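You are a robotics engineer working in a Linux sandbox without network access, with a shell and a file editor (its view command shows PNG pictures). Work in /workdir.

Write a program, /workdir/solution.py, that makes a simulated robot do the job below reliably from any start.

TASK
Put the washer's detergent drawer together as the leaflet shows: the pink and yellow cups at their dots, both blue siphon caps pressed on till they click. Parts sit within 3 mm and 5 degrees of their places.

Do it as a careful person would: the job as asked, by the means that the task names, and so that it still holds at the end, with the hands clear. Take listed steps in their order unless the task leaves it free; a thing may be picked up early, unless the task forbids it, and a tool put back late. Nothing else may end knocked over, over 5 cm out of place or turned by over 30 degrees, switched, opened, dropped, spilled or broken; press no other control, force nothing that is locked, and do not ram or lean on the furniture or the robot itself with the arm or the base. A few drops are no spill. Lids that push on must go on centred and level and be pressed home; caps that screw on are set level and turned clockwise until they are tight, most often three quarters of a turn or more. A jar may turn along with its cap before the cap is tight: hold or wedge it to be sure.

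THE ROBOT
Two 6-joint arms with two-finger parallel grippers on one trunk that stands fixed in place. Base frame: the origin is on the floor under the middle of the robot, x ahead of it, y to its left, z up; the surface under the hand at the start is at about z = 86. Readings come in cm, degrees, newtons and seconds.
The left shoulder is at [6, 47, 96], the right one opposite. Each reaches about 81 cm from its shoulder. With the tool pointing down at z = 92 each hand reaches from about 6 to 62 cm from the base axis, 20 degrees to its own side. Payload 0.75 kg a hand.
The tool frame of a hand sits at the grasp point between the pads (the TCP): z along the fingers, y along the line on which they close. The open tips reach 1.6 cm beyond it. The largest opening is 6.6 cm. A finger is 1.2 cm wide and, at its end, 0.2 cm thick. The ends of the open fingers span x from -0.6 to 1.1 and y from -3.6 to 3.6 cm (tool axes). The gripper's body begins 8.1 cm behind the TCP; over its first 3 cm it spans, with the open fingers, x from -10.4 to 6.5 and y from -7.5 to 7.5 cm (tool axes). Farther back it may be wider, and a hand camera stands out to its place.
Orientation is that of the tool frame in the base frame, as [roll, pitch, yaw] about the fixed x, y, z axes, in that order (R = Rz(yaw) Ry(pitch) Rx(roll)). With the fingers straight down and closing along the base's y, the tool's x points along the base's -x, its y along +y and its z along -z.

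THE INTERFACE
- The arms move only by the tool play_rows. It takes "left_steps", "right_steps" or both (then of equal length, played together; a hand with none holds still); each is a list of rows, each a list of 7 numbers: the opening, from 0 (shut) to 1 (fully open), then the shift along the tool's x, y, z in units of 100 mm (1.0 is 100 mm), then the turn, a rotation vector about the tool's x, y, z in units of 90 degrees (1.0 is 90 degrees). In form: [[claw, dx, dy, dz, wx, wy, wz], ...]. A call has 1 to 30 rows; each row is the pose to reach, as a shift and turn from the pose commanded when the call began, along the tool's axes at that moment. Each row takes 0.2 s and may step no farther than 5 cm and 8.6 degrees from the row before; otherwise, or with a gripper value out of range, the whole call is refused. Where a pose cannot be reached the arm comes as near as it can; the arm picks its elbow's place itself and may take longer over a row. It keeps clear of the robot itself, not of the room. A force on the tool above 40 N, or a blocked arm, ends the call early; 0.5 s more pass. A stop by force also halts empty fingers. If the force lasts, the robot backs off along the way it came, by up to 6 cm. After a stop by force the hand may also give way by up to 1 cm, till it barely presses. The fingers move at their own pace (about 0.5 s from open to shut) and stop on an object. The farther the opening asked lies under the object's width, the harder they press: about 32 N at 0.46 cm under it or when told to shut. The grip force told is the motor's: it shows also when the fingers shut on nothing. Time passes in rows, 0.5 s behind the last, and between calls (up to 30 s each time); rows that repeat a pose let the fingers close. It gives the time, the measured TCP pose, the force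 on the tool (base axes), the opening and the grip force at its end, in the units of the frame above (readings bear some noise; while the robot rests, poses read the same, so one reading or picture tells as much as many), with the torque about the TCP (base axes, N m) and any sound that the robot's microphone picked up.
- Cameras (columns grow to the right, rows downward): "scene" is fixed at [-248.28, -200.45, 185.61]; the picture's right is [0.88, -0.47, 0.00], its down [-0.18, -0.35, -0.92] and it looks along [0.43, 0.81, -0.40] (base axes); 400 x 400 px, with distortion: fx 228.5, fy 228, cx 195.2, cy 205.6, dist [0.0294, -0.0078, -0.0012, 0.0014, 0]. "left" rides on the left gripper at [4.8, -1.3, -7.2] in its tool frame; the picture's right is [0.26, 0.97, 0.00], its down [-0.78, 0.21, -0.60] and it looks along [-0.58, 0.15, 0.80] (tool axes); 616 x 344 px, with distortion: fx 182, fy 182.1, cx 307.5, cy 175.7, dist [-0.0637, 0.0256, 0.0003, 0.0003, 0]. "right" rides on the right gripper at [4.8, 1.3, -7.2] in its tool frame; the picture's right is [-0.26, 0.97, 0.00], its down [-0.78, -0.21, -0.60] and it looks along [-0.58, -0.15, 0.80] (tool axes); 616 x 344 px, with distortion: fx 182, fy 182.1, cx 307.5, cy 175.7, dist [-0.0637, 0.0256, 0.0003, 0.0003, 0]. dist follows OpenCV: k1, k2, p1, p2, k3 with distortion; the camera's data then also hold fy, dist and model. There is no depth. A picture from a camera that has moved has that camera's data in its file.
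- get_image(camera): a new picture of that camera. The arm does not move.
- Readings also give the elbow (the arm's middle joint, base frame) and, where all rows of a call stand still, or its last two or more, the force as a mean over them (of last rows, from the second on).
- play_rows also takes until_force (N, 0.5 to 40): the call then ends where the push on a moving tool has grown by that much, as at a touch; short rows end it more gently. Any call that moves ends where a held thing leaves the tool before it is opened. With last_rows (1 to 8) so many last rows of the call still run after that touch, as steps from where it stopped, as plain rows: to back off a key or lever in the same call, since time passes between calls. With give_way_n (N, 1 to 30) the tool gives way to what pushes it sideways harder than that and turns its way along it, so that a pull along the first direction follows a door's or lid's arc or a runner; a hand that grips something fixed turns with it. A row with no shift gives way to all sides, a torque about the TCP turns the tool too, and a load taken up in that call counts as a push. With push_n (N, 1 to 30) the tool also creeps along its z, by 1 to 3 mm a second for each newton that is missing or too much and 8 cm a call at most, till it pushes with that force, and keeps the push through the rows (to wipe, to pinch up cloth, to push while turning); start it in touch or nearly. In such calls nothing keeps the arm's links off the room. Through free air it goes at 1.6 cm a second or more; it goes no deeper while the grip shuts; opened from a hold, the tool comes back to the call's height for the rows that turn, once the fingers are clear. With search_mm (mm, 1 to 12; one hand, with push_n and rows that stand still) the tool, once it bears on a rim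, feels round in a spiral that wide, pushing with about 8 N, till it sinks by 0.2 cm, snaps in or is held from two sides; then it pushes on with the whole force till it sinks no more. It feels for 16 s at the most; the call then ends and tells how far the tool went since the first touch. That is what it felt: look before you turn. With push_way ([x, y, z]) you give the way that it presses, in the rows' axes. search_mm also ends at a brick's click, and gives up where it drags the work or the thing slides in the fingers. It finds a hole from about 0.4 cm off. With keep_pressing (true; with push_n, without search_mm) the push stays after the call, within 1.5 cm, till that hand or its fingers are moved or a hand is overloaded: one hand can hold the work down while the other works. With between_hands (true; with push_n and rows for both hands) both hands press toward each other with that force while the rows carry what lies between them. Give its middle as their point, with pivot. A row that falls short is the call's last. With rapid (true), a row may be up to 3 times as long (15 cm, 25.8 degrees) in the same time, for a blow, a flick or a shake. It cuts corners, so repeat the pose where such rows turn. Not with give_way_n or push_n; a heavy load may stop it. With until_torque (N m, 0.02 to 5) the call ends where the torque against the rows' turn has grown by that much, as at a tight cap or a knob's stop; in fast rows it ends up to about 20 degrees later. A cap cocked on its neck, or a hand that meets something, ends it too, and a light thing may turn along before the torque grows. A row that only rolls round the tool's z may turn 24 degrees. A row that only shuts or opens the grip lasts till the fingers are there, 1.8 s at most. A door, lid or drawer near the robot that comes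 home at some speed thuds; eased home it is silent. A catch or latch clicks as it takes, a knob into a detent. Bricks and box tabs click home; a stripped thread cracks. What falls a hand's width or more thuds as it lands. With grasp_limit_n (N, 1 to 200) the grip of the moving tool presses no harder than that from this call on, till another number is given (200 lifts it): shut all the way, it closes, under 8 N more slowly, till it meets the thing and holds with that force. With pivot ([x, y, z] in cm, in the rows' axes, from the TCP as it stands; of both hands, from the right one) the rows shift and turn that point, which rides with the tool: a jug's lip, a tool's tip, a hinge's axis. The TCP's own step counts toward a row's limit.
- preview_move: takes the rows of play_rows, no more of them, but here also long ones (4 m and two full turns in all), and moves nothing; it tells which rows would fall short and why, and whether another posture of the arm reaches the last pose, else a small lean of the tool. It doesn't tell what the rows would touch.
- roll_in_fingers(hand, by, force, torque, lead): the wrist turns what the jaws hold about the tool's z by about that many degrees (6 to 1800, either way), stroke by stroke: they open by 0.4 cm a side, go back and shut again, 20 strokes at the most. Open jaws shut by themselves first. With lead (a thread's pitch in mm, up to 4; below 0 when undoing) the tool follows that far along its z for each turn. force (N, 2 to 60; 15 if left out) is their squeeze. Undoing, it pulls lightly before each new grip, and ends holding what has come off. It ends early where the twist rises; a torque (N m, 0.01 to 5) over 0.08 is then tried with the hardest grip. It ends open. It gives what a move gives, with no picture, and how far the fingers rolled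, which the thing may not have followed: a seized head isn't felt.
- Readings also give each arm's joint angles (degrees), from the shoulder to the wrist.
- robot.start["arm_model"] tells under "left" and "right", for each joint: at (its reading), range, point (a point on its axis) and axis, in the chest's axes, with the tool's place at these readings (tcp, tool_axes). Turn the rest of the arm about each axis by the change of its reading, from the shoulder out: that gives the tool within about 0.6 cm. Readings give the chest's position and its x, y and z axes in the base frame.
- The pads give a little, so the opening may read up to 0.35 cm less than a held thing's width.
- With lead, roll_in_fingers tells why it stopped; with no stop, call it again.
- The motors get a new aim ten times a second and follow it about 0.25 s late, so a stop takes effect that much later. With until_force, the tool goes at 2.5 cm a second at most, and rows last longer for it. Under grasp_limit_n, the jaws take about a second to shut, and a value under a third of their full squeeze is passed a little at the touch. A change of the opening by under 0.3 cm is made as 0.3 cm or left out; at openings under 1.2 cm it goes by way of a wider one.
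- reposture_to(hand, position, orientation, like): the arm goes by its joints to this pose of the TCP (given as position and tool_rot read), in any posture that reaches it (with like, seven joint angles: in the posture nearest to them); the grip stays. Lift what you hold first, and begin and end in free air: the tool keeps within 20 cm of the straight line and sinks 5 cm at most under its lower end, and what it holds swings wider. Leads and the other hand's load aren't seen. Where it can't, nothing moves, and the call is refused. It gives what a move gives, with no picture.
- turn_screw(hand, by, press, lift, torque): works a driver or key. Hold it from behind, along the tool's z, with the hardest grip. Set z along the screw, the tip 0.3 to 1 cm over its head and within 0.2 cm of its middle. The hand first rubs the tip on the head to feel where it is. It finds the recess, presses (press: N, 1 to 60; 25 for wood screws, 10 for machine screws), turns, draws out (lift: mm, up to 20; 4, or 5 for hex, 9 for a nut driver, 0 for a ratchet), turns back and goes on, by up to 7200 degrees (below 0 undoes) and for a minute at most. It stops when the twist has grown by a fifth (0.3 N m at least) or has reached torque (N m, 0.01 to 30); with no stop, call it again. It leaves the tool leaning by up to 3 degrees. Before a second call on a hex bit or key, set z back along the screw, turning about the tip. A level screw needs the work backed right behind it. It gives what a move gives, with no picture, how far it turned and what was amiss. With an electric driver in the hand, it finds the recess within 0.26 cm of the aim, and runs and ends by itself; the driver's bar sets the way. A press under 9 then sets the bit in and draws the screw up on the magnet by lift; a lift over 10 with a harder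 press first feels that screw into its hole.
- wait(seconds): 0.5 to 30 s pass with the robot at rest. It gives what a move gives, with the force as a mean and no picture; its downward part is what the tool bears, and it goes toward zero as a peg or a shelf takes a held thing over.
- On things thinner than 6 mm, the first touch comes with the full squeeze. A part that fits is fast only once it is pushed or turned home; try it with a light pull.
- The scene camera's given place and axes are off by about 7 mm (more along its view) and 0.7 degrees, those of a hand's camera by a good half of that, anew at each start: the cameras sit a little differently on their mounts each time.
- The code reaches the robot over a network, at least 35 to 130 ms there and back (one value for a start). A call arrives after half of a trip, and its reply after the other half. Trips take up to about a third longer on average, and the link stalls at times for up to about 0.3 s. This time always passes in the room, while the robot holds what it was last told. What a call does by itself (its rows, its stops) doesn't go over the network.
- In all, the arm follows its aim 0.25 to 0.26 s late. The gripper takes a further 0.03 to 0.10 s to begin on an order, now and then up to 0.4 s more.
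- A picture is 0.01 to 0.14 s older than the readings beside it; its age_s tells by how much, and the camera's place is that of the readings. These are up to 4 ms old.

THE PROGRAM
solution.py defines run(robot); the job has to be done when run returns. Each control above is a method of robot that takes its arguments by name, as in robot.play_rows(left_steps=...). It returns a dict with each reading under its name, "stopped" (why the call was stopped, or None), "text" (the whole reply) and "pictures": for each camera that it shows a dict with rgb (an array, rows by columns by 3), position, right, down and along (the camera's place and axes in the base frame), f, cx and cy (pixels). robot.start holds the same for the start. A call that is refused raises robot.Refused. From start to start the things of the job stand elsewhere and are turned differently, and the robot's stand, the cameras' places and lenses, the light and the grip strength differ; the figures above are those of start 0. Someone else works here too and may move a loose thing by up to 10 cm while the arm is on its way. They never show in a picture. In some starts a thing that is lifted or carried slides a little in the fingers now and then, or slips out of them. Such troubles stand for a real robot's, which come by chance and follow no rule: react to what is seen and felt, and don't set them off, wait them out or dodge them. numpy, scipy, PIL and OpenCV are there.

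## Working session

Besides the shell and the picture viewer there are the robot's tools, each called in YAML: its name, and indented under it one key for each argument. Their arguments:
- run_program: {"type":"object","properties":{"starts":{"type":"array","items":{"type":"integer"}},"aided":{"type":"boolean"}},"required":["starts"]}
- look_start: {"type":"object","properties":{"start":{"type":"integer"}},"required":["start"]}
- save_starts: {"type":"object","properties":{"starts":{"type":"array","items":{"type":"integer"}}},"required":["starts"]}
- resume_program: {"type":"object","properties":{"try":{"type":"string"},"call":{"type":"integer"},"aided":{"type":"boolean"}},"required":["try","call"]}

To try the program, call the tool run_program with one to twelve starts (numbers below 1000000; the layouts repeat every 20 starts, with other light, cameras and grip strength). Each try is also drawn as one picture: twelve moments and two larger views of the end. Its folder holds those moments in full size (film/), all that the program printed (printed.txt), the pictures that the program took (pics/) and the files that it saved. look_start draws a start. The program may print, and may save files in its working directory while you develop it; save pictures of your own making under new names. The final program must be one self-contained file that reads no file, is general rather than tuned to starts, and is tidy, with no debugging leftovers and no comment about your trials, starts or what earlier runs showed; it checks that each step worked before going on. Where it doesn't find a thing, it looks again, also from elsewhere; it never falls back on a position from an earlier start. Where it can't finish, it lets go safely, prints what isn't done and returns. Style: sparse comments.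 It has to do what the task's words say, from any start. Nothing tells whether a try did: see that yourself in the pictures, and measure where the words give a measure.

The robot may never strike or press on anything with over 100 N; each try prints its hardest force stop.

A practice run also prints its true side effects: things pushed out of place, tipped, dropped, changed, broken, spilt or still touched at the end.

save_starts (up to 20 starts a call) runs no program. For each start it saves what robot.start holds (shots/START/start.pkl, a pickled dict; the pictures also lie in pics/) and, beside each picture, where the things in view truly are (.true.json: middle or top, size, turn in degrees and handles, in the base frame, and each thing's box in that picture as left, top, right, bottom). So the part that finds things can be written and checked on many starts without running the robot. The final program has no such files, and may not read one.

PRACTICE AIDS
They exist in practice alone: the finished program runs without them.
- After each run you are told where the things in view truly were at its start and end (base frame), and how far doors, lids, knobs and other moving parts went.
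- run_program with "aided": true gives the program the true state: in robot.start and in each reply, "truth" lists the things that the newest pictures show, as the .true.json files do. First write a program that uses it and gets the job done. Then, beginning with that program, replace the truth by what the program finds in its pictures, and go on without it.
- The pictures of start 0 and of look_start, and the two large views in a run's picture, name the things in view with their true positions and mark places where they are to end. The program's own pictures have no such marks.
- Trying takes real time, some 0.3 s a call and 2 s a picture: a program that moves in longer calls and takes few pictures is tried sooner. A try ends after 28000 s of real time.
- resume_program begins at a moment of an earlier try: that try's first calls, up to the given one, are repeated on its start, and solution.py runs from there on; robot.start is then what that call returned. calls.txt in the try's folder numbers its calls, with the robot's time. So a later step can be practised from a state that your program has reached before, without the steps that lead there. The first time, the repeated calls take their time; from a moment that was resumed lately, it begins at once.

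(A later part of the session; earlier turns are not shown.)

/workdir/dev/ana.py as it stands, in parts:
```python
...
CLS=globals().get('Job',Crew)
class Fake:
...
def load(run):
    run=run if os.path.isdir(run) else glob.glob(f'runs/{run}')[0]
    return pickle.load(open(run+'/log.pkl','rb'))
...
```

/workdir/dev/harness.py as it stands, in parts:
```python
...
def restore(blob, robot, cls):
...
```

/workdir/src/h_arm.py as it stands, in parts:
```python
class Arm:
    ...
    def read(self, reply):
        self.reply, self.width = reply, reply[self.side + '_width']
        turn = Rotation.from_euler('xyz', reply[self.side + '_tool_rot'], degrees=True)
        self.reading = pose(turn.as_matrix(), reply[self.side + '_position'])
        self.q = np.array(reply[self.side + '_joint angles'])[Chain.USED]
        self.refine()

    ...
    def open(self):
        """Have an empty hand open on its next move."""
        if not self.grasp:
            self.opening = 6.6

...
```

```bash
cd /workdir && cat src/n_hands.py src/o_job.py dev/harness.py dev/x3.py dev/build.sh dev/n.sh
```

```text
class Hands(Crew):
    """Picks things up, puts them down and fits them into the shell."""

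    def hover(self, arm, tool, rises):
        """Go above a tool pose, by the first of the rises that leaves room."""
        scene, load = self.scene(), self.held(arm)
        postures = [q for q in (raised(arm.chain, tool, rise) for rise in rises) if q is not None]
        if not postures:
            raise Trouble('a pose is out of reach')
        self.travel(arm, max(postures, key=lambda q: min(0.8, *scene.room(arm.chain, q, arm.span(), load and apply(load.local(), load.kind.skin)))))

    def take(self, thing, way):
        arm, grasp, kind = way.arm, way.grasp, thing.kind
        grip = inv(thing.pose()) @ way.tools[0]
        arm.opening = 6.6
        self.hover(arm, way.tools[0], (6, 8, 11))
        self.expect(arm, thing)
        scene, q = self.scene(), arm.chain.ik(thing.pose() @ grip)
        if q is None:
            raise Trouble('a pose is out of reach')
        arm.opening = max(np.minimum(6.6, grasp.width + np.array([kind.slack, 1.3, NARROW])), key=lambda o: min(0.25, scene.room(arm.chain, q, o)[0]))
        arm.line(shift(2.3 * Z) @ thing.pose() @ grip, stride=1.5)
        self.expect(arm, thing)
        for _ in range(3):
            arm.line(thing.pose() @ grip, stride=0.7)
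            self.look(arm, thing)
            note('grip miss', log6(inv(thing.pose() @ grip) @ arm.pose()))
            if np.abs(log6(inv(thing.pose() @ grip) @ arm.pose())[:3]).max() < 0.2:
                break
        before = inv(arm.pose()) @ thing.pose()
        arm.fingers(0, grasp_limit_n=kind.force)
        note('width', arm.width, grasp.width, arm.reply[arm.side + '_grip_force'])
        if not -0.5 < arm.width - grasp.width < 0.6:
            thing.doubt(*thing.jolt())
            raise Lost(f'the grip on the {thing.name} missed')
        ideal = inv(grasp.tool) @ kind.nearest(inv(grasp.tool), before)
        slip = log6(shift(-PAD) @ before @ inv(ideal) @ shift(PAD)) * [1, 0, 1, 0, 1, 0]
        thing.put(shift(PAD) @ exp6(slip) @ shift(-PAD) @ ideal, arm, 0.08, 0.04, 0.08, 0.7, 1.2, 0.7)
        arm.grasp = grasp

    def lift(self, arm, rise):
        q = raised(arm.chain, arm.pose(), rise)
        if q is None:
            raise Trouble('a pose is out of reach')
        arm.line(shift(1.5 * Z) @ arm.pose(), arm.chain.fk(q), stride=1.2)

    def steer(self, arm, thing, *poses, **options):
        """Move the held thing through poses."""
        went = arm.line(*[T @ inv(thing.local()) for T in poses], **options)
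        if arm.empty():
            raise Lost(f'the {thing.name} slipped out')
        return went

    def carry(self, arm, thing, T, rise, rises):
        """Take the held thing above T; gives its turn about T that suits the arm."""
        way = best_way(Holds([arm], thing.kind, T, rise, False, self.scene(), [arm.grasp]))
        if way.cost == np.inf:
            raise Trouble(f'the {thing.name} cannot be put there')
        turn = thing.kind.nearest(T, way.tools[0] @ thing.local())
        self.hover(arm, T @ turn @ inv(thing.local()), rises)
        if arm.empty():
            raise Lost(f'the {thing.name} slipped out')
        return turn

    def release(self, arm):
        width, arm.grasp = arm.width, None
        arm.fingers(width + RELEASE + 0.1)

    def set_down(self, arm, thing, spot):
        T = spot @ self.carry(arm, thing, spot, 3, (3, 5))
        self.look(arm, thing)
        self.steer(arm, thing, shift(0.1 * Z) @ T, stride=0.7, free=False)
        T = thing.pose()
        self.release(arm)
        thing.rest(T, 0.3, 10 if thing.kind is CAP else 3)
        arm.fingers(arm.opening + 0.5)
        self.lift(arm, 5)
        self.expect(arm, thing)

    def slide(self, arm, spot):
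        shell, here = self.shell, self.shell.pose()
        path = [shift(0.25 * Z) @ between(here, spot, f) for f in np.linspace(0, 1, 9)]
        self.steer(arm, shell, *path, spot, stride=1.5, free=False)
        T = shell.pose()
        self.release(arm)
        shell.rest(T, 0.3, 2)
        self.lift(arm, 6)
        self.expect(arm, shell)

    def insert(self, arm, thing, base, seat, side, nudge):
        """Lower a thing into its seat on base: one edge dips in first and finds its wall, the rest follows as it levels."""
        travel, lean, nod, aside, stops = ENTRIES[thing.kind]
        slant = np.array([np.sign(nod) * side, side, 0]) * aside

        def go(*steps, touching=True):
            poses = [shift(seat[:3, 3] + push * slant + height * Z + nudge) @ pose(rot([-lean, nod, 0], side * tilt) @ seat[:3, :3])
                     for height, push, tilt in steps]
            went = self.steer(arm, thing, *[base.pose() @ T for T in poses], stride=0.3 if len(steps) > 1 else 0.6, free=not touching,
                              **{'until_force': 18} if touching else {})
            if touching:
                self.shell.doubt(0.1, 0.1, 0, 0, 0, 0.7)
                thing.doubt(0.04, 0.01, 0.04, 0.3, 1, 0.3)
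            self.look(arm, *dict.fromkeys((self.shell, base, thing)))
            miss = (inv(base.pose()) @ thing.pose() - poses[-1])[:3, 3]
            note('GO', thing.name, np.array(steps[-1]), 'miss', miss, log6(inv(base.pose()) @ thing.pose() @ inv(poses[-1]))[3:], 'F', arm.reply[arm.side + '_wrist_force'][2])
            return miss if went else miss + Z

        for _ in range(3):
            if (np.abs(go((travel + 0.5 + 0.04 * lean, -1, 1), touching=False)) < [0.13, 0.13, 0.25]).all():
                break
        stages = [[(height, 0, 0)] for height in (*stops, 0)]
        if lean:
            depth = max(travel - 0.9, 0)
            stages = [[(travel, -1, 1)], [(travel - 0.05, 0.6, 1), ((travel + depth) / 2, 0.8, 0.5), (depth, 0.9, 0)], *stages]
        if all(go(*steps)[2] < 0.38 for steps in stages):
            return True
        self.steer(arm, thing, shift((BENCH + seat[2, 3] + travel + 1 - thing.pose()[2, 3] + FLOOR) * Z) @ thing.pose(), free=False)
        return False

    def fit_in(self, arm, thing, base, seat):
        shell = self.shell
        seat = seat @ self.carry(arm, thing, base.pose() @ seat, 6, BENCH + RIM_HEIGHT - (base.pose() @ seat)[2, 3] + np.array([2, 3.5, 5]))
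        self.expect(arm, shell)
        self.look(arm, *dict.fromkeys((base, thing)))
        mark('above ' + thing.name)
        tool = base.pose() @ seat @ inv(thing.local())
        side = np.sign(-tool[:3, 2] @ base.pose()[:3, 1] + 1e-6)
        unsure = unit(tool[:3, 0] @ base.pose()[:3, :3] * [1, 1, 0]) if thing.kind is CAP else X
        if not any(self.insert(arm, thing, base, seat, side * (-1) ** k, step * unsure) for k, step in enumerate((0, 0, 0.15, -0.15))):
            raise Trouble(f'the {thing.name} does not go in')
        self.release(arm)
        thing.put(inv(shell.pose()) @ base.pose() @ seat, shell, 0.12, 0.12, 0.3, 2, 2, 1.5)
        shell.doubt(0.05, 0.05, 0, 0, 0, 0.3)
        self.lift(arm, 4.5)

    def press(self, thing):
        """Press a cap home with the shut fingertips; tells whether it clicked."""
        scene, top = self.scene(), apply(thing.pose(), 3.7 * Z)
        aims = [(tilt, aimed(yaw, tilt, top) @ shift([-0.39 - 0.04 * min(tilt, 10), 0, -1.6])) for yaw in range(0, 360, 15) for tilt in range(0, 36, 5)]
        options = [(arm.chain.strain(q) + (tilt / 20) ** 2 + 0.5 * (arm is not self.busy), arm, T, q)
                   for arm in self.arms for (tilt, T), q in zip(aims, arm.chain.solve(np.array([T for _, T in aims])))]
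        for cost, arm, tool, q in sorted(options, key=first):
            if cost == np.inf:
                raise Trouble(f'the {thing.name} is out of reach')
            if scene.room(arm.chain, q, 0)[1] > 1.5:
                break
        note('press', arm.side, cost, tipped(tool @ pose(rot(X, 180))))
        arm.opening = 3.5
        self.hover(arm, tool, (2.5, 4))
        self.expect(arm, self.shell)
        self.look(arm, thing)
        tool = shift(apply(thing.pose(), 3.7 * Z) - top) @ tool
        arm.opening, clicks = 0, arm.clicks
        arm.line(shift(Z) @ tool, hold=3)
        arm.line(shift(0.2 * Z) @ tool, stride=0.4)
        for force in (17, 30, 30):
            if arm.clicks == clicks and arm.send([arm.command] * 10, push_n=force, push_way=(-arm.reading[2, :3]).tolist()):
                note('pressed', force, arm.pose()[:3, 3] - tool[:3, 3], arm.reply[arm.side + '_wrist_force'][2])
            else:
                break
        arm.anchor()
        self.lift(arm, 3)
        arm.fingers(4)
        self.shell.doubt(0.4, 0.4, 0, 0, 0, 1.5)
        self.look(arm, self.shell, thing)
        return arm.clicks > clicks


class Job(Hands):
    """Puts the parts into the shell in the leaflet's order."""

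    def __init__(self, robot):
        super().__init__(robot)
        self.seats, self.done, self.clicked, self.dots = dict(SEATS), [], set(), None

    def planner(self):
        loose = {t.name: t.pose() for t in self.known() if t.name not in self.done}
        seated = {name: self.things[name].local() for name in self.done}
        held = next((t.name for t in self.known() if t.carrier in self.arms), None)
        return Planner(self.arms, loose, seated, {n: T for n, T in self.seats.items() if n not in self.done}, self.field, held)

    def read_dots(self):
        """Learn from above the shell which dot has which colour."""
        shell, spots = self.shell, np.array([[x, CHANNEL, FLOOR] for x in DOTS])
        arm = self.inspect(apply(shell.pose(), spots.mean(0)), 21, -Z) or self.busy
        self.expect(arm, shell)
        uv = self.view.project(apply(inv(arm.camera()) @ shell.pose(), spots[:, None] + [[0, 0, 0], X, -X, Y, -Y]))
        pink, yellow = [self.view.pick(self.view.tone[colour] * self.view.free, uv).mean(1) for colour in CUPS]
        note('DOTS', pink, yellow)
        vote = (pink - yellow) @ [1, -1]
        if abs(vote) < 0.3:
            shell.forget()
            raise Lost('the dots cannot be seen')
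        self.dots = list(CUPS)[::int(np.sign(vote))]
        self.seats.update({colour: shift(spot) for colour, spot in zip(self.dots, spots)})

    def orient(self, cap):
        """Look at an end of a lying cap, to learn which one is open."""
        for end in sorted((1, -1), key=lambda end: end * cap.pose()[0, 2]):
            arm = self.inspect(cap.middle(), 13, -end * cap.pose()[:3, 2] - 1.1 * Z)
            if arm:
                self.expect(arm, cap)
                T = inv(arm.camera()) @ cap.pose() @ shift((1 + end) * 1.85 * Z)
                ring = np.array([rot(Z, a)[:, 0] for a in range(0, 360, 20)])
                inner, outer = [np.median(self.view.pick(self.view.smooth.mean(2), self.view.project(apply(T, r * ring))[None])) for r in (0.3, 0.78)]
                facing = angle(end * T[:3, 2], -T[:3, 3])
                note('END', cap.name, end, facing, float(inner / outer))
                if facing < 68:
                    if (inner < 0.8 * outer) == (end > 0):
                        cap.rest(cap.pose() @ shift(3.7 * Z) @ pose(rot(Y, 180)), 0.2, 2)
                    return

    def sits(self, part):
        """Look whether a part is in its seat; in doubt, look again from a better place."""
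        arm, seat = self.busy, self.seats[part.name]
        for again in (False, True):
            if again:
                part.doubt(*part.jolt())
                arm = self.inspect(part.middle(), 16) or arm
            self.expect(arm, self.shell)
            score, = self.look(arm, part)
            miss = log6(inv(seat @ part.kind.nearest(seat, part.local())) @ part.local())
            note('SITS', part.name, score, miss)
            if part.kind is CAP:
                miss *= [0.6, 0.6, 0.5, 0.6, 0.6, 0]
            if (score or 0) > FAIR and np.abs(miss[:3]).max() < 0.3 and np.abs(miss[3:]).max() < (2.7 if part.kind is COVER else 4.5):
                part.put(shift([np.clip((part.local() - seat)[0, 3], -0.1, 0.1), 0, 0]) @ seat, self.shell, 0.07, 0.04, 0.04, 0.4, 0.4, 0.6)
                return True
        if (score or 0) <= FAIR:
            part.forget()
            raise Lost(f'the {part.name} is not in its seat')
        return False

    def place(self, part):
        """Do the next pick and place that brings a part nearer to its seat."""
        if part.kind is CAP and not part.carrier and tipped(part.pose()) > 45:
            self.orient(part)
        mover, way, spot = self.planner().choose(part.name)
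        thing, arm = self.things[mover], way.arm
        note('PLAN', part.name, mover, way.cost, arm.side, way.grasp.tilt, way.grasp.width, None if spot is None else spot[:2, 3])
        if thing.carrier is not arm:
            self.take(thing, way)
            if thing is self.shell:
                return self.slide(arm, spot)
            self.lift(arm, 3)
            self.look(arm, thing)
        if spot is not None:
            return self.set_down(arm, thing, spot)
        base = self.things[self.dots[part.name == 'cap 2']] if part.kind is CAP else self.shell
        seat, clicks = self.seats[part.name], arm.clicks
        self.fit_in(arm, part, base, seat if base is self.shell else shift((seat[2, 3] - FLOOR) * Z))
        if arm.clicks > clicks:
            self.clicked.add(part.name)

    def advance(self, part):
        for thing in self.things.values():
            if thing.base is None and (thing.last is not None or thing in (part, self.shell)):
                self.locate(thing)
        if not self.dots:
            self.read_dots()
        elif part.carrier is not self.shell or not self.sits(part):
            self.place(part)
        elif part.kind is CAP and part.name not in self.clicked:
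            if not self.press(part):
                raise Trouble(f'the {part.name} did not click')
            self.clicked.add(part.name)
        else:
            self.done.append(part.name)

    def recover(self):
        """Bring the working hand to a state from which any step can start."""
        arm = self.busy
        if arm is None:
            return
        thing = self.held(arm)
        if thing and (thing is self.shell or arm.empty()):
            thing.forget()
            arm.grasp = None
        if not arm.grasp and arm.opening < min(6, arm.width + 0.3):
            arm.fingers(arm.width + 1)
        rise = BENCH + 13 - arm.pose()[2, 3]
        if rise > 2:
            self.lift(arm, rise)

    def work(self):
        self.survey()
        troubles = 0
        for name in SEATS:
            for _ in range(14):
                if name in self.done or troubles > 6:
                    break
                mark('next ' + name)
                try:
                    self.advance(self.things[name])
                except Trouble as trouble:
                    note('TROUBLE', trouble)
                    troubles += 1
                    self.recover()
            if name not in self.done:
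                break
        self.park()
        print(len(self.done), 'done; troubles', troubles)


# ---- development harness (not part of the final program) ----
import pickle, base64, zlib, traceback, time as _time
LOG = []
class Recorder:
    def __init__(self, robot):
        self._r, self.start, self.Refused, self.n, self.truth, self.pic, self.t = robot, robot.start, robot.Refused, 0, robot.start.get('truth'), None, 0
    def __getattr__(self, name):
        def call(**kw):
            r = getattr(self._r, name)(**kw)
            self.n += 1; self.t = r.get('time_s', self.t)
            if r.get('truth'): self.truth = r['truth']
            if name == 'get_image':
                p = dict(r['pictures'][kw['camera']]); p['rgb'] = cv2.imencode('.png', p['rgb'])[1].tobytes(); self.pic = p
                LOG.append(dict(k='pic', n=self.n, side=kw['camera'], pic=p, truth=r.get('truth'), pre=snap(), tag=caller()))
            else:
                LOG.append(dict(k='move', n=self.n, name=name, kw=kw, tag=caller(), reply={k: v for k, v in r.items() if k not in ('pictures',)}))
                odd = [l for l in r['text'].split('\n') if any(w in l.lower() for w in ('sound', 'heard', 'click', 'thud'))]
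                if r.get('stopped') or odd: note('REPLY', r.get('stopped'), odd)
            return r
        return call
def caller():
    return '/'.join(f.name for f in traceback.extract_stack() if f.filename.endswith('solution.py') and f.name not in ('call', 'caller', 'run', 'send', 'picture', 'wrapped', 'main'))
JOB = None
def snap():
    J = JOB
    if J is None or not hasattr(J, 'things'): return None
    ref = lambda c: None if c is None else ('arm', c.side) if isinstance(c, Arm) else ('thing', c.name)
    plain = lambda o, skip: {k: v for k, v in vars(o).items() if k not in skip}
    return pickle.dumps(dict(x=J.belief.x, P=J.belief.P,
        arms=[{**plain(a, ('robot', 'belief', 'chain', 'reply')), 'grasp': a.grasp and next((n, grasps(k).index(a.grasp)) for n, k in KINDS.items() if a.grasp in grasps(k)), 'reply': {k: v for k, v in a.reply.items() if k not in ('pictures', 'truth', 'arm_model')}, 'chain': vars(a.chain)} for a in J.arms],
        things={n: {**plain(t, ('belief', 'kind', 'carrier')), 'carrier': ref(t.carrier)} for n, t in J.things.items()},
        job={**plain(J, ('belief', 'arms', 'things', 'shell', 'busy', 'robot', 'view')), 'busy': ref(J.busy)}))
def restore(blob, robot, cls):
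    d = pickle.loads(blob); J = cls.__new__(cls); J.belief = Belief(); J.belief.x, J.belief.P = d['x'].copy(), d['P'].copy(); J.arms = []; J.things = {}
    for v in d['arms']:
        a = Arm.__new__(Arm); vars(a).update(v); a.chain = Chain.__new__(Chain); vars(a.chain).update(v['chain']); a.robot, a.belief = robot, J.belief; a.grasp = v.get('grasp') and grasps(KINDS[v['grasp'][0]])[v['grasp'][1]]; J.arms.append(a)
    J.arms = tuple(J.arms)
    for n, v in d['things'].items():
        t = Thing.__new__(Thing); vars(t).update(v); t.kind, t.belief = KINDS[n], J.belief; J.things[n] = t
    deref = lambda c: None if c is None else J.arms[c[1] == 'right'] if c[0] == 'arm' else J.things[c[1]]
    for t in J.things.values(): t.carrier = deref(t.carrier)
    vars(J).update(d['job']); J.busy = deref(J.busy); J.shell = J.things['shell']; J.robot = robot
    return J
NOTES = []
def note(*a):
    NOTES.append(f'[{REC.n}] ' + ' '.join(np.array2string(x, precision=2, suppress_small=True, max_line_width=200) if isinstance(x, np.ndarray) else f'{x:.2f}' if isinstance(x, float) else str(x) for x in a))
def mark(name): LOG.append(dict(k='mark', n=REC.n, name=name, state=snap())); note('MARK', name)
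_look = Crew.look
def wrapped(self, arm, *things):
    before = [t.pose() for t in things]; a0 = arm.pose()
    r = _look(self, arm, *things); LOG[-1]['post'] = snap(); LOG[-1]['scores'] = dict(zip([t.name for t in things], r))
    note('look', LOG[-1]['tag'].split('/')[-3:-1], *[x for t, s, T in zip(things, r, before) for x in (t.name, s if s is None else float(s), log6(inv(inv(a0) @ T) @ inv(arm.pose()) @ t.pose()))])
    return r
Crew.look = wrapped
def develop(robot, cls, body, blob=None):
    global JOB, REC
    REC = Recorder(robot); t0 = _time.time()
    try:
        if blob: JOB = restore(zlib.decompress(base64.b64decode(blob[0])), REC, cls); REC.n = blob[1]
        else: JOB = cls(REC)
        body(JOB)
    except Exception:
        note(traceback.format_exc()); print(traceback.format_exc()[-150:])
    LOG.append(dict(k='mark', n=REC.n, name='end', state=snap()))
    note('real', _time.time() - t0, 'cpu', _time.process_time(), 'sim', float(REC.t))
    pickle.dump(LOG, open('log.pkl', 'wb')); open('notes.txt', 'w').write('\n'.join(NOTES) + '\n')
def run(robot):
    develop(robot, Job, Job.work)
#!/bin/bash
# usage: dev/build.sh [extra files]; concatenates src + extras into solution.py
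cd /workdir; cat src/*.py "$@" > solution.py; python3 -m py_compile solution.py
#!/bin/bash
# usage: n.sh RUN [pattern]  -> compact notes
grep -E "${2:-.}" runs/$1/notes.txt | grep -Ev "^(left_|right_|time_s|left joints|right joints|chest|heard)" | sed 's/  */ /g; s/\[ /[/g; s/ \]/]/g; s/\b0\././g' | cut -c1-${3:-150}
```

```bash
cd /workdir && cat src/c_shape.py src/d_view.py; cat dev/last.py dev/ana.py dev/rel.py dev/zoom.py dev/lib.py
```

```text
def hidden(P, eye, boxes):
    """Which points have one of the boxes between them and the eye."""
    d = (eye - P + 1e-9)[:, None]
    a, b = (boxes[:, 0::2] + 0.01 - P[:, None]) / d, (boxes[:, 1::2] - 0.01 - P[:, None]) / d
    near, far = np.minimum(a, b).max(2), np.maximum(a, b).min(2)
    return ((far > np.maximum(near, 0)) & (near < 1)).any(1)


def gap_to(P, boxes):
    """Signed distance from each point to the nearest box."""
    d = np.maximum(boxes[:, 0::2] - P[:, None], P[:, None] - boxes[:, 1::2])
    return (np.linalg.norm(np.maximum(d, 0), axis=2) + np.minimum(d.max(2), 0)).min(1)


def slab(x, y, z0, z1):
    return [-x / 2, x / 2, -y / 2, y / 2, z0, z1]


def tray(x0, x1, y, height, wall, floor):
    return [[x0, x1, -y, wall - y, 0, height], [x0, x1, y - wall, y, 0, height], [x0, x0 + wall, -y, y, 0, height],
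            [x1 - wall, x1, -y, y, 0, height], [x0, x1, -y, y, 0, floor]]


class Shape:
    """Boxes, upright cylinders (x, y, radius, z0, z1) and circles (x, y, z, radius), with samples of their edges."""

    def __init__(self, colour, boxes=(), posts=(), holes=(), dots=(), bevel=0.05, corner=0, step=0.3, creases=True):
        self.colour, self.creases = colour, creases
        cores = [[x - 0.7 * r, x + 0.7 * r, y - 0.7 * r, y + 0.7 * r, a, b] for x, y, r, a, b in posts]
        self.boxes = np.array([*boxes, *cores], float)
        self.low, self.high = self.boxes[:, 0::2].min(0), self.boxes[:, 1::2].max(0)
        rows = []

        def add(P, along, n1, n2, radius, kind):
            rows.append(np.hstack([np.broadcast_to(v, P.shape) for v in (P, along, n1, n2)] + [np.tile([radius, kind], (len(P), 1))]))

        def circle(x, y, z, r, sign, up, radius, kind):
            t = np.linspace(0, 2 * np.pi, max(16, int(6.3 * r / step)), endpoint=False)[:, None]
            out = np.cos(t) * X + np.sin(t) * Y
            add([x, y, z] + r * out, np.cross(Z, out), sign * out, up * Z, radius, kind)

        axes = np.eye(3)
        for box, radius in zip(np.reshape(boxes, (-1, 3, 2)), np.broadcast_to(bevel, len(boxes))):
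            for a, i, j in ((0, 1, 2), (1, 2, 0), (2, 0, 1)):
                run = np.arange(box[a, 0] + radius + 0.12, box[a, 1] - radius - 0.08, step)[:, None]
                for si, sj in ((0, 0), (0, 1), (1, 0), (1, 1)):
                    P = run * axes[a] + box[i, si] * axes[i] + box[j, sj] * axes[j]
                    n1, n2 = axes[i] * (2 * si - 1), axes[j] * (2 * sj - 1)
                    free = np.all([gap_to(P + 0.03 * d, self.boxes) > 0 for d in (n1 - n2, n2 - n1, n1 + n2)], 0)
                    add(P[free], axes[a], n1, n2, max(radius, corner * (a == 2)), 0)
        for x, y, r, z0, z1 in posts:
            circle(x, y, z1, r, 1, 1, 0.08, 0)
            circle(x, y, z0, r, 1, -1, 0.08, 0)
            for side in (1, -1):
                add([x, y, 0] + np.arange(z0 + 0.15, z1 - 0.1, step)[:, None] * Z, side * Z, 0, 0, r, 1)
        for x, y, z, r, up in holes:
            circle(x, y, z, r, -1, up, 0, 2)
        for x, y, z, r in dots:
            circle(x, y, z, r, -1, 1, 0, 3)
        self.edges = np.vstack(rows)

    def outline(self, eye):
        """Edge points seen from the eye, their directions, the way out of the face, and what sort of edge each is."""
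        E = self.edges
        P, along, n1, n2, radius, kind = E[:, :3], E[:, 3:6], E[:, 6:9], E[:, 9:12], E[:, 12:13], E[:, 13]
        look = eye - P
        f1, f2 = (look * n1).sum(1) > 0, (look * n2).sum(1) > 0
        side = unit(np.cross(along, look))
        side *= np.where((side * (n1 + n2)).sum(1) < 0, -1, 1)[:, None]
        crease = f1 & f2 & (kind < 3)
        Q = P + radius * (np.where(crease[:, None], 0.707 * (n1 + n2), side) - n1 - n2)
        seen = np.where(kind >= 2, f2, f1 | f2 | (kind == 1)) & ~hidden(np.where(kind[:, None] == 1, Q, P), eye, self.boxes)
        seen &= ~crease | self.creases
        top = np.maximum(n1[:, 2], n2[:, 2]) > 0.5
        out = np.where((crease | (kind == 3))[:, None], np.where(n1[:, 2:] > 0.5, n2 - n1, n1 - n2 * (kind < 3)[:, None]), side)
        sort = np.where(kind == 3, DOT, np.where(crease, np.where(top, RIM, CREASE), OUTLINE))
        return Q[seen], along[seen], out[seen], sort[seen], np.flatnonzero(seen)


OUTLINE, RIM, CREASE, DOT = range(4)


def ramp(x, low, high):
    return np.clip((x - low) / (high - low), 0, 1)


class View:
    """One picture of a hand camera."""

    def __init__(self, picture):
        self.rgb = picture['rgb']
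        self.size = np.array(self.rgb.shape[1::-1])
        self.focal = np.array([picture['f'], picture['fy']])
        self.centre = np.array([picture['cx'], picture['cy']])
        self.dist = picture['dist']
        self.smooth = cv2.GaussianBlur(self.rgb.astype(np.float32), (0, 0), 0.6)
        self.free = np.ones(self.rgb.shape[:2], np.float32)
        r, g, b = np.log(cv2.GaussianBlur(self.smooth, (0, 0), 0.6) + 4).transpose(2, 0, 1)
        red, warm = r - g, (r + g) / 2 - b
        self.tone = {'pink': ramp(red - 0.5 * warm, 0.08, 0.2) * ramp(b - g, -0.16, -0.06),
                     'yellow': ramp(warm - 2 * red, 0.15, 0.35) * ramp(red, -0.12, -0.02),
                     'green': ramp(-red, 0.12, 0.25) * ramp(warm, -0.05, 0.08),
                     'blue': ramp(-warm, 0.12, 0.3)}
        plain = 1 - np.max(list(self.tone.values()), 0)
        tint, upper = warm + 0.4 * red, slice(0, self.size[1] * 2 // 5)
        wood = np.clip(np.percentile(tint[upper], 65), 0.14, 0.42)
        self.tone['dark'] = ramp(g - np.percentile(g[upper], 70), -0.35, -0.8)
        self.tone['pale'] = plain * ramp(tint, 0.85 * wood, 0.45 * wood)
        self.tone['brown'] = plain * ramp(tint, wood + 0.05, wood + 0.2)

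    def project(self, P):
        x, y = (P[..., k] / np.maximum(P[..., 2], 0.3) for k in (0, 1))
        k1, k2, p1, p2 = self.dist[:4]
        r = np.minimum(x * x + y * y, 6)
        g = 1 + r * (k1 + k2 * r)
        uv = np.stack([x * g + 2 * p1 * x * y + p2 * (r + 2 * x * x), y * g + p1 * (r + 2 * y * y) + 2 * p2 * x * y], -1)
        return uv * self.focal + self.centre

    def cover(self, hulls):
        """Mask what the given convex point sets, in the camera's frame, hide."""
        for P in hulls:
            P = (P[:, None, None] + (P[None, :, None] - P[:, None, None]) * np.linspace(0, 0.5, 6)[:, None]).reshape(-1, 3)
            cv2.fillConvexPoly(self.free, cv2.convexHull(self.project(P[P[:, 2] > 0.5]).round().astype(np.int32)), 0)
        self.free = cv2.erode(self.free, np.ones((5, 5), np.uint8))

    @staticmethod
    def pick(image, uv):
        uv = uv.astype(np.float32)
        return cv2.remap(image, uv[..., 0], uv[..., 1], cv2.INTER_LINEAR, borderMode=cv2.BORDER_CONSTANT)

    def open_at(self, uv):
        return (self.pick(self.free, uv) > 0.99) & (np.abs(uv - self.size / 2) < self.size / 2 - 4).all(-1)

    def edges_across(self, uv, normal, sort, colour, reach):
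        """Strength of the edges along each normal, every half pixel, and their exact offsets."""
        s = np.arange(-reach - 1, reach + 1.1, 0.5)
        line = uv[:, None] + s[:, None] * normal[:, None]
        aside = normal[:, None, ::-1] * [1.2, -1.2]
        values = sum(self.pick(self.smooth, line + k * aside) for k in (-1, 0, 1)) / 3
        step = (values[:, 2:] - values[:, :-2]) / (values[:, 1:-1].mean(2, keepdims=True) + 25)
        light = step.mean(2)
        hue = np.linalg.norm(step - light[..., None], axis=2)
        darker = (sort == RIM) & (colour in ('pale', 'pink', 'yellow', 'green'))
        light = np.where(darker[:, None] & (light > 0), 0.4 * light, light)
        light = np.where((colour == 'dark') & (light < 0), 0, light)
        size = np.hypot(np.where(sort[:, None] == DOT, 0, light), 2 * hue * (colour != 'dark'))
        a, b, c = size[:, :-2], size[:, 1:-1], size[:, 2:]
        line = line[:, 2:-2]
        inner = self.pick(self.tone[colour], line - 1.5 * normal[:, None])
        outer = self.pick(self.tone[colour], line + 1.5 * normal[:, None])
        match = np.where(sort[:, None] == OUTLINE, inner * (1 - 0.35 * outer), inner)
        floor = 0.45 if colour in ('pale', 'brown') else 0.1
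        strength = (b >= a) * (b > c) * b * b / (b * b + 0.03 ** 2) * (floor + (1 - floor) * match) * self.open_at(line)
        return strength, s[2:-2] + 0.25 * (a - c) / np.minimum(a - 2 * b + c, -1e-6) * (strength > 0)


class Sighting:
    """The edges of a shape in a view, round an assumed pose."""

    def __init__(self, view, shape, T, screens=()):
        P, along, out, sort, index = shape.outline(inv(T)[:3, 3])
        C = apply(T, P)
        uv = view.project(C)
        tangent = view.project(apply(T, P + 0.02 * along)) - uv
        keep = view.open_at(uv[None])[0] & (C[:, 2] > 2) & (np.linalg.norm(tangent, axis=1) > 0.03)
        for S, boxes in screens:
            keep[keep] &= ~hidden(apply(inv(S), C[keep]), inv(S)[:3, 3], boxes)
        P, C, out, self.uv, self.sort, self.index = P[keep], C[keep], out[keep], uv[keep], sort[keep], index[keep]
        normal = unit(tangent[keep][:, ::-1] * [1, -1])
        self.normal = normal * np.where(((view.project(apply(T, P + 0.02 * out)) - self.uv) * normal).sum(1) < 0, -1, 1)[:, None]
        slope = np.stack([((view.project(C + 0.01 * T[:3, k]) - self.uv) * self.normal).sum(1) / 0.01 for k in range(3)], 1)
        self.J = np.hstack([slope, np.radians(np.cross(P, slope))])
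        self.weight = np.minimum(np.linalg.norm(tangent[keep], axis=1) / 0.02 / 8, 1) * np.where(self.sort == CREASE, 0.4, 1)
        self.view, self.colour, self.count = view, shape.colour, len(P)

    def scan(self, reach):
        self.reach = reach
        self.strength, self.offset = self.view.edges_across(self.uv, self.normal, self.sort, self.colour, reach)

    def search(self, mean, cov, rng):
        """The change of pose that lays most of the outline on edges, by sampling from coarse to fine."""
        share, prior = self.weight / self.weight.sum(), np.linalg.inv(cov)
        bend, rows = self.J.T @ (share[:, None] * self.J), np.arange(self.count)
        trust = min(80, 0.8 * self.weight.sum())
        trials = np.vstack([mean, np.zeros(6), rng.multivariate_normal(mean, 1.5 * cov, 800)])
        for blur in [b for b in (5, 3.5, 2.4) if b < self.reach / 3] + [1.7, 1.2, 0.9, 0.7]:
            bell = np.exp(-0.5 * (np.arange(-int(5 * blur), int(5 * blur) + 1) / (2 * blur)) ** 2)
            padded = np.pad(self.strength, ((0, 0), (len(bell) // 2,) * 2))
            field = np.max([v * padded[:, k:k + self.strength.shape[1]] for k, v in enumerate(bell)], 0)
            field[:, [0, -1]] = 0
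            at = np.clip(2 * (trials @ self.J.T + self.reach) + 0.5, 0, field.shape[1] - 1).astype(int)
            score = trust * field[rows, at] @ share - 0.5 * (((trials - mean) @ prior) * (trials - mean)).sum(1)
            best = trials[np.argsort(-score)[:50]]
            spread = np.linalg.inv(prior + 12 * bend / blur ** 2)
            trials = np.vstack([best, np.repeat(best, 10, 0) + rng.multivariate_normal(np.zeros(6), (spread + spread.T) / 2, 500)])
        return best[0]

    def settle(self, mean, cov):
        """Robust least squares on the nearest edges: the change, the picture's information on it, the share of edges met."""
        prior, d = np.linalg.inv(cov), np.zeros(6)
        for width in (1.2, 1.0, 0.8, 0.7, 0.7):
            miss = self.offset - (self.J @ d)[:, None]
            pull = self.strength * np.exp(-0.5 * (miss / width) ** 2)
            nearest = np.arange(self.count), pull.argmax(1)
            w = self.weight * pull[nearest]
            H = self.J.T @ (w[:, None] * self.J)
            g = self.J.T @ (w * self.offset[nearest])
            d = np.linalg.solve(H + prior, g + prior @ mean)
        self.met = pull[nearest]
        return d, H, g, w.sum() / self.weight.sum()


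def fit(view, shape, T0, cov, screens=(), rng=np.random.default_rng(0)):
    """Fit a shape near T0. Gives the pose, the picture's information and pull there, and how well the edges agree."""
    T, cov = T0, (cov + cov.T) / 2 + 1e-8 * np.eye(6)
    seen = Sighting(view, shape, T, screens)
    if seen.count < 12:
        return None
    reach = int(np.clip(2.8 * np.sqrt(np.percentile(((seen.J @ cov) * seen.J).sum(1), 85)), 5, 45))
    for stage in ([reach, 8] if reach > 12 else [reach]) + [0, 0]:
        mean = log6(inv(T) @ T0)
        seen.scan(stage or 3)
        if stage:
            d = seen.search(mean, cov, rng)
        else:
            d, H, g, quality = seen.settle(mean, cov)
            found = T, H, g, quality, seen
        T = T @ exp6(d)
        seen = Sighting(view, shape, T, screens)
        if seen.count < 12:
            return None
    return found
# usage: last.py RUN [n ...]  -> sheet of pictures with overlays (default: last 4)
exec(open('dev/ana.py').read())
L=load(sys.argv[1]); P=pics(L)
args=[a for a in sys.argv[2:] if a.lstrip('-').isdigit()]; flags=[a for a in sys.argv[2:] if a not in args]
sel=[e for e in P if str(e['n']) in args] or P[-4:]
ims=[]
for e in sel:
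    J,arm=after(L,e); A=before(e)[1]; v=A.picture(); arm.q=A.q; arm.reading=A.reading
    sc=2.2 if 'z' in flags else 1.3
    im=big(v,sc) if 'raw' in flags else draw(J,arm,v,sc)
    if "z" in flags: im=crop(im,np.array([308,165])*sc,*((520,400) if "s" in flags else (800,520)))
    ims.append(im)
sheet(ims,(3 if "s" in flags else 2) if len(ims)>1 else 1,labels=[f"{e['n']} {e['tag'][-40:]}" for e in sel])
exec(open('dev/lay.py').read())
exec(compile(open('dev/harness.py').read(),'harness','exec'))
CLS=globals().get('Job',Crew)
class Fake:
    class Refused(Exception): pass
    def get_image(s,camera): return {'pictures':{camera:s.pic}}
def load(run):
    run=run if os.path.isdir(run) else glob.glob(f'runs/{run}')[0]
    return pickle.load(open(run+'/log.pkl','rb'))
def pics(L): return [e for e in L if e['k']=='pic']
def decode(e):
    p=dict(e['pic']); p['rgb']=cv2.imdecode(np.frombuffer(p['rgb'],np.uint8),1); return p
def before(e):
    "world just before picture e; arm.picture() gives it"
    r=Fake(); r.pic=decode(e); J=restore(e['pre'],r,CLS); return J,J.arms[e['side']=='right']
def after(L,e):
    "world as the program had it after picture e, put back to the arm's pose of e"
    k=[i for i,x in enumerate(L) if x is e][0]
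    nxt=next(x.get('post') or x.get('pre') or x.get('state') for x in L[k:] if (x is not e and x['k'] in('pic','mark')) or x.get('post'))
    r=Fake(); r.pic=decode(e); J=restore(nxt,r,CLS); return J,J.arms[e['side']=='right']
def truths(t):
    t=t['things'] if isinstance(t,dict) else t
    return [(KIND[o['name']][1],true_pose(o),o) for o in t or [] if o['name'] in KIND]
def errs(J,tr):
    out=''
    for n,t in J.things.items():
        n=n[:3]+n[-1]*(t.kind is CAP)
        if t.base is None: out+=f' {n} -'; continue
        c=[T for k,T,*_ in tr if k is t.kind]
        if t.kind is CAP: e=min([np.linalg.norm(t.middle()-apply(T,CAP.middle)) for T in c] or [-1])
        else: e=min([apart(t.kind,t.pose(),T) for T in c] or [-1])
        out+=f' {n} {t.score:.2f}/{e:.1f}'
    return out
def draw(J,arm,v,sc=1.3,r=0,only=None):
    im=big(v,sc)
    for t in J.known():
        if only is None or t.name in only: dots(im,Sighting(v,t.kind.shape,inv(arm.camera())@t.pose(),J.screens(arm,t,near=True)).uv,sc,(0,0,255),r)
    return im
def alltruth(L):
    d={}
    for e in pics(L):
        for k,T,o in truths(e['truth']): d[(o['name'],tuple(o['centre']))]=(k,T,o)
    return list(d.values())
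# believed vs true pose of the worked part in the shell frame, at insertion looks
exec(open('dev/ana.py').read())
for run in sys.argv[2:]:
    L=load(run)
    for e in pics(L):
        if 'scores' not in e or not e['truth']: continue
        names=[n for n in e['scores'] if n.startswith(sys.argv[1])]
        if not names or 'shell' not in e['scores']: continue
        J,arm=after(L,e); t=J.things[names[0]]; tr=e['truth']
        S=[T for k,T,o in truths(tr) if k is SHELL]
        if not S or not t.found() or not J.shell.found(): continue
        b=apply(inv(J.shell.pose()),t.middle())
        c=min([(np.linalg.norm(apply(inv(S[0]),o['centre'])-b),i,apply(inv(S[0]),o['centre']),o['tilt']) for i,(k,T,o) in enumerate(truths(tr)) if k is t.kind] or [None])
        if c: print(run,e['n'],t.name,e['tag'].split('/')[-2],'believed',b.round(2),'true',c[2].round(2),'tilt',round(tipped(t.pose()),1),c[3])
# usage: zoom.py NAME half scale RUN:n ... -> crops round a thing, with and without overlay
exec(open('dev/ana.py').read())
name,half,sc=sys.argv[1],int(sys.argv[2]),float(sys.argv[3]); ims=[];lab=[]; cache={}
for a in sys.argv[4:]:
    run,n=a.split(':'); L=cache.setdefault(run,None) or load(run); cache[run]=L
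    e=next(e for e in pics(L) if e['n']==int(n)); J,arm=after(L,e); A=before(e)[1]; v=A.picture(); arm.q=A.q
    nm=next((k for k in e.get('scores',{}) if k.startswith(name)),name); t=J.things[nm]
    c=v.project(apply(inv(arm.camera()),t.middle()))*sc; w=int(2*half*sc)
    im=big(v,sc,0.7); dots(im,Sighting(v,t.kind.shape,inv(arm.camera())@t.pose(),J.screens(arm,t,near=True)).uv,sc,(0,0,255),1 if sc>3 else 0)
    ims.append(crop(im,c,w,w)); lab.append(f"{a[4:]} {e.get('scores',{}).get(nm) or 0:.2f}")
sheet(ims,min(len(ims),max(1,1600//w)),labels=lab)
import glob,pickle,json,sys,os,time
for f in sorted(glob.glob('/workdir/src/*.py')): exec(compile(open(f).read(),f,'exec'))
np.set_printoptions(precision=3,suppress=True,linewidth=200)
def campose(p):
    R=np.array([p['right'],p['down'],p['along']]).T; u,_,v=np.linalg.svd(R); return pose(u@v,p['position'])
def toolpose(r,s): return pose(Rotation.from_euler('xyz',r[s+'_tool_rot'],degrees=True).as_matrix(),r[s+'_position'])
def oldlog(run):
    out={}
    for n,r,m in pickle.load(open(run+'/log.pkl','rb')):
        (s,p),=r['pictures'].items(); v=View(p); v.T=campose(p); v.side=s; v.tool=toolpose(m,s); v.width=m[s+'_width']; v.lens=inv(v.tool)@v.T; out[n]=v
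    return out
def big(v,sc=3,gamma=1): return cv2.resize(((v.rgb[...,::-1]/255.)**gamma*255).astype(np.uint8),None,fx=sc,fy=sc,interpolation=cv2.INTER_CUBIC)
def dots(im,uv,sc=3,col=(0,0,255),r=0):
    for k,u in enumerate((np.asarray(uv)+.5)*sc-.5):
        if abs(u).max()<1e4: cv2.circle(im,(int(round(u[0])),int(round(u[1]))),r,col if np.ndim(col)==1 else tuple(map(int,col[k])),-1)
    return im
def overlay(v,seen,sc=3,im=None,r=1):
    im=big(v,sc) if im is None else im
    m=getattr(seen,'met',np.ones(seen.count))
    return dots(im,seen.uv,sc,np.where((m>.25)[:,None],[0,200,0],[0,0,255]),r)
def crop(im,c,w,h):
    im=cv2.copyMakeBorder(im,h,h,w,w,0); x,y=int(np.clip(c[0],0,im.shape[1]-2*w))+w-w//2,int(np.clip(c[1],0,im.shape[0]-2*h))+h-h//2; return im[y:y+h,x:x+w].copy()
def sheet(ims,nc,name='/workdir/dev/v.png',labels=None):
    ims=list(ims)
    for im,l in zip(ims,labels or []): cv2.putText(im,str(l),(3,13),0,.45,(0,0,0),3); cv2.putText(im,str(l),(3,13),0,.45,(0,255,255),1)
    while len(ims)%nc: ims.append(ims[0]*0)
    cv2.imwrite(name,np.vstack([np.hstack(ims[i:i+nc]) for i in range(0,len(ims),nc)]))
```

```bash
cd /workdir && for s in 0 2 6; do grep -A30 Traceback runs/015_start$s/notes.txt | grep -E "Refused|in (follow|travel|line|send|hover|take|inspect)" | cut -c1-260; done; cat > dev/q1.py <<'E'
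exec(open('dev/ana.py').read())
for run in ('015_start0','015_start2','015_start6'):
    L=load(run); mv=[e for e in L if e['k']=='move']
    J=restore(L[-1]['state'],Fake(),CLS); a=J.busy
    print(run,mv[-1]['tag'],mv[-1]['name'],a.q.round(1),None if a.command is None else a.command.round(1),a.lag.round(2))
E
OMP_NUM_THREADS=1 python3 dev/q1.py
```

```text
  File "solution.py", line 1352, in hover
  File "solution.py", line 1157, in travel
  File "solution.py", line 690, in follow
  File "solution.py", line 662, in send
  File "solution.py", line 1212, in inspect
  File "solution.py", line 1157, in travel
  File "solution.py", line 690, in follow
  File "solution.py", line 662, in send
  File "solution.py", line 1352, in hover
  File "solution.py", line 1157, in travel
  File "solution.py", line 690, in follow
  File "solution.py", line 662, in send
015_start0 develop/work/advance/place/set_down/carry/hover/travel/follow play_rows [ 49.2  39.7  59.   42.6  70.6 -47.4] [ 49.3  37.7  58.7  43.3  70.5 -47.9] [[ 0.07  0.08 -0.11  0.33  0.27  0.03]
 [ 0.08 -0.63 -0.21  0.    0.15  0.01]]
015_start2 develop/work/recover/lift/line/follow play_rows [50.2 28.7 68.8  7.3 54.9 -8.9] [50.3 26.6 68.1  7.5 54.4 -8.9] [[ 0.05  0.1  -0.03 -0.19  0.12  0.04]
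 [ 0.12  0.02  0.04  0.07  0.29  0.1 ]]
015_start6 develop/work/advance/place/set_down/carry/hover/travel/follow play_rows [ 52.   26.9  78.9  24.9  46.7 -39.7] [ 51.8  24.7  79.4  25.3  46.  -39.6] [[ 0.74  0.08  0.11 -0.15  1.13  0.04]
 [ 0.24 -1.45 -0.11 -0.19  0.19  0.22]]
```

```bash
cd /workdir && for s in 0 2 6; do grep -A40 Traceback runs/015_start$s/notes.txt | grep -iE "farther" | cut -c1-400; done; dev/n.sh 015_start6 "PLAN|TROUBLE|REPLY|LOCATE|END"; dev/n.sh 015_start6 "\] J " 200 | tail -8
```

```text
Refused: row 7 steps farther than a row can; nothing moved
Refused: row 1 steps farther than a row can; nothing moved
Refused: row 1 steps farther than a row can; nothing moved
[21] PLAN pink pink .72 left 10 4.60 None
[49] PLAN yellow yellow 2.16 left 20 4.60 None
[76] TROUBLE the shell is not where it was
[81] LOCATE shell 0 .57
[87] END cap 1 -1 69.05 .88
[89] END cap 1 1 80.47 .91
[89] PLAN cap 1 cap 1 .63 right -90 1.90 [38.52 -8.04]
[112] END cap 1 1 50.68 .29
[112] PLAN cap 1 cap 1 .61 right -90 1.90 [34.01 -10.42]
[136] END cap 1 1 47.84 1.04
[136] PLAN cap 1 cap 1 3.58 right 55 1.90 [36.89 2.34]
[158] TROUBLE the cap 1 is not where it was
[163] LOCATE cap 1 0 .87
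[166] END cap 1 1 48.18 .38
[166] PLAN cap 1 cap 1 1.20 left -90 1.90 [35.06 3.91]
[191] END cap 1 -1 47.93 .27
[191] PLAN cap 1 cap 1 4.08 left 70 1.90 [35.85 6.42]
[212] PLAN cap 1 cap 1 .31 left 10 1.90 None
[242] REPLY None ['heard: snap']
[251] END cap 2 -1 51.56 .35
[251] PLAN cap 2 cap 2 4.08 left 70 1.90 [36.25 2.43]
[272] TROUBLE the cap 2 is not where it was
[277] LOCATE cap 2 0 .82
[280] END cap 2 -1 51.33 .33
[280] PLAN cap 2 cap 2 1.06 left -90 1.90 [35.68 2.3]
[304] END cap 2 1 51.97 .99
[304] PLAN cap 2 cap 2 3.44 right 55 1.90 [35.34 1.83]
[303] J left 3.20 True [.04, .26, .262, .057, -1.01, .119, 1.0, -1.0, 1.0, -1.0, -1.0, 1.0, 10.406, -10.102, 22.635, -31.706, -20.846, 29.341, -.008, .067, -.061, .124, .912, .086, .035, -.726, -.457,
[305] J left 3.20 True [.378, -.424, .95, -.054, -.215, .25, -1.0, -1.0, 1.0, 1.0, 1.0, -1.0, -43.829, -47.747, 3.522, 31.528, 52.283, -82.358, -.008, .144, -.061, .141, .762, .086, .047, -.726, -.378
[307] J right 3.20 True [.081, .491, .371, .185, -.574, .095, 1.0, 1.0, -1.0, -1.0, -1.0, -1.0, 48.274, 60.761, -26.893, -35.15, -37.933, -92.949, .526, -.075, .094, .094, .533, .034, -.019, -.851, -.
[309] J right 1.50 True [-.066, .71, .539, .0, -.849, -.131, 1.0, 1.0, 1.0, -1.0, -1.0, 1.0, .031, .53, 1.128, -.307, -1.258, 1.147, .526, -.075, .205, .15, .383, .063, .005, -.704, -.22, .012, .086, 
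[311] J right .70 True [.43, -.701, -.074, -.903, .688, .214, 1.0, 1.0, 1.0, -1.0, -1.0, 1.0, .006, .389, .302, -.333, -.601, .791, .526, -.075, .205, .15, .233, .063, -.015, -.554, -.07, .012, .086, 
[313] J right .70 True [.397, -.787, .071, -.729, .575, .173, -1.0, 1.0, .93, 1.0, -1.0, -1.0, -.216, .379, -.004, .333, -.334, -.073, .526, -.075, .205, -.15, .533, .063, .243, -.854, -.114, .012, .0
[315] J right .70 True [.21, -.771, -.221, -.008, .554, -.382, -1.0, 1.0, .917, 1.0, -1.0, -1.0, -.193, .406, -.005, .249, -.315, -.037, .765, -.075, .205, -.15, .833, .167, .243, -1.154, -.114, -.288
[318] J right 1.20 True [-.486, .522, -.314, .328, .35, .332, -1.0, -1.0, -1.0, 1.0, 1.0, -1.0, .0, -.462, -.646, .24, .885, -.709, .89, -.075, .205, -.15, 1.133, -.062, .243, -1.454, -.114, -.293, .0
```

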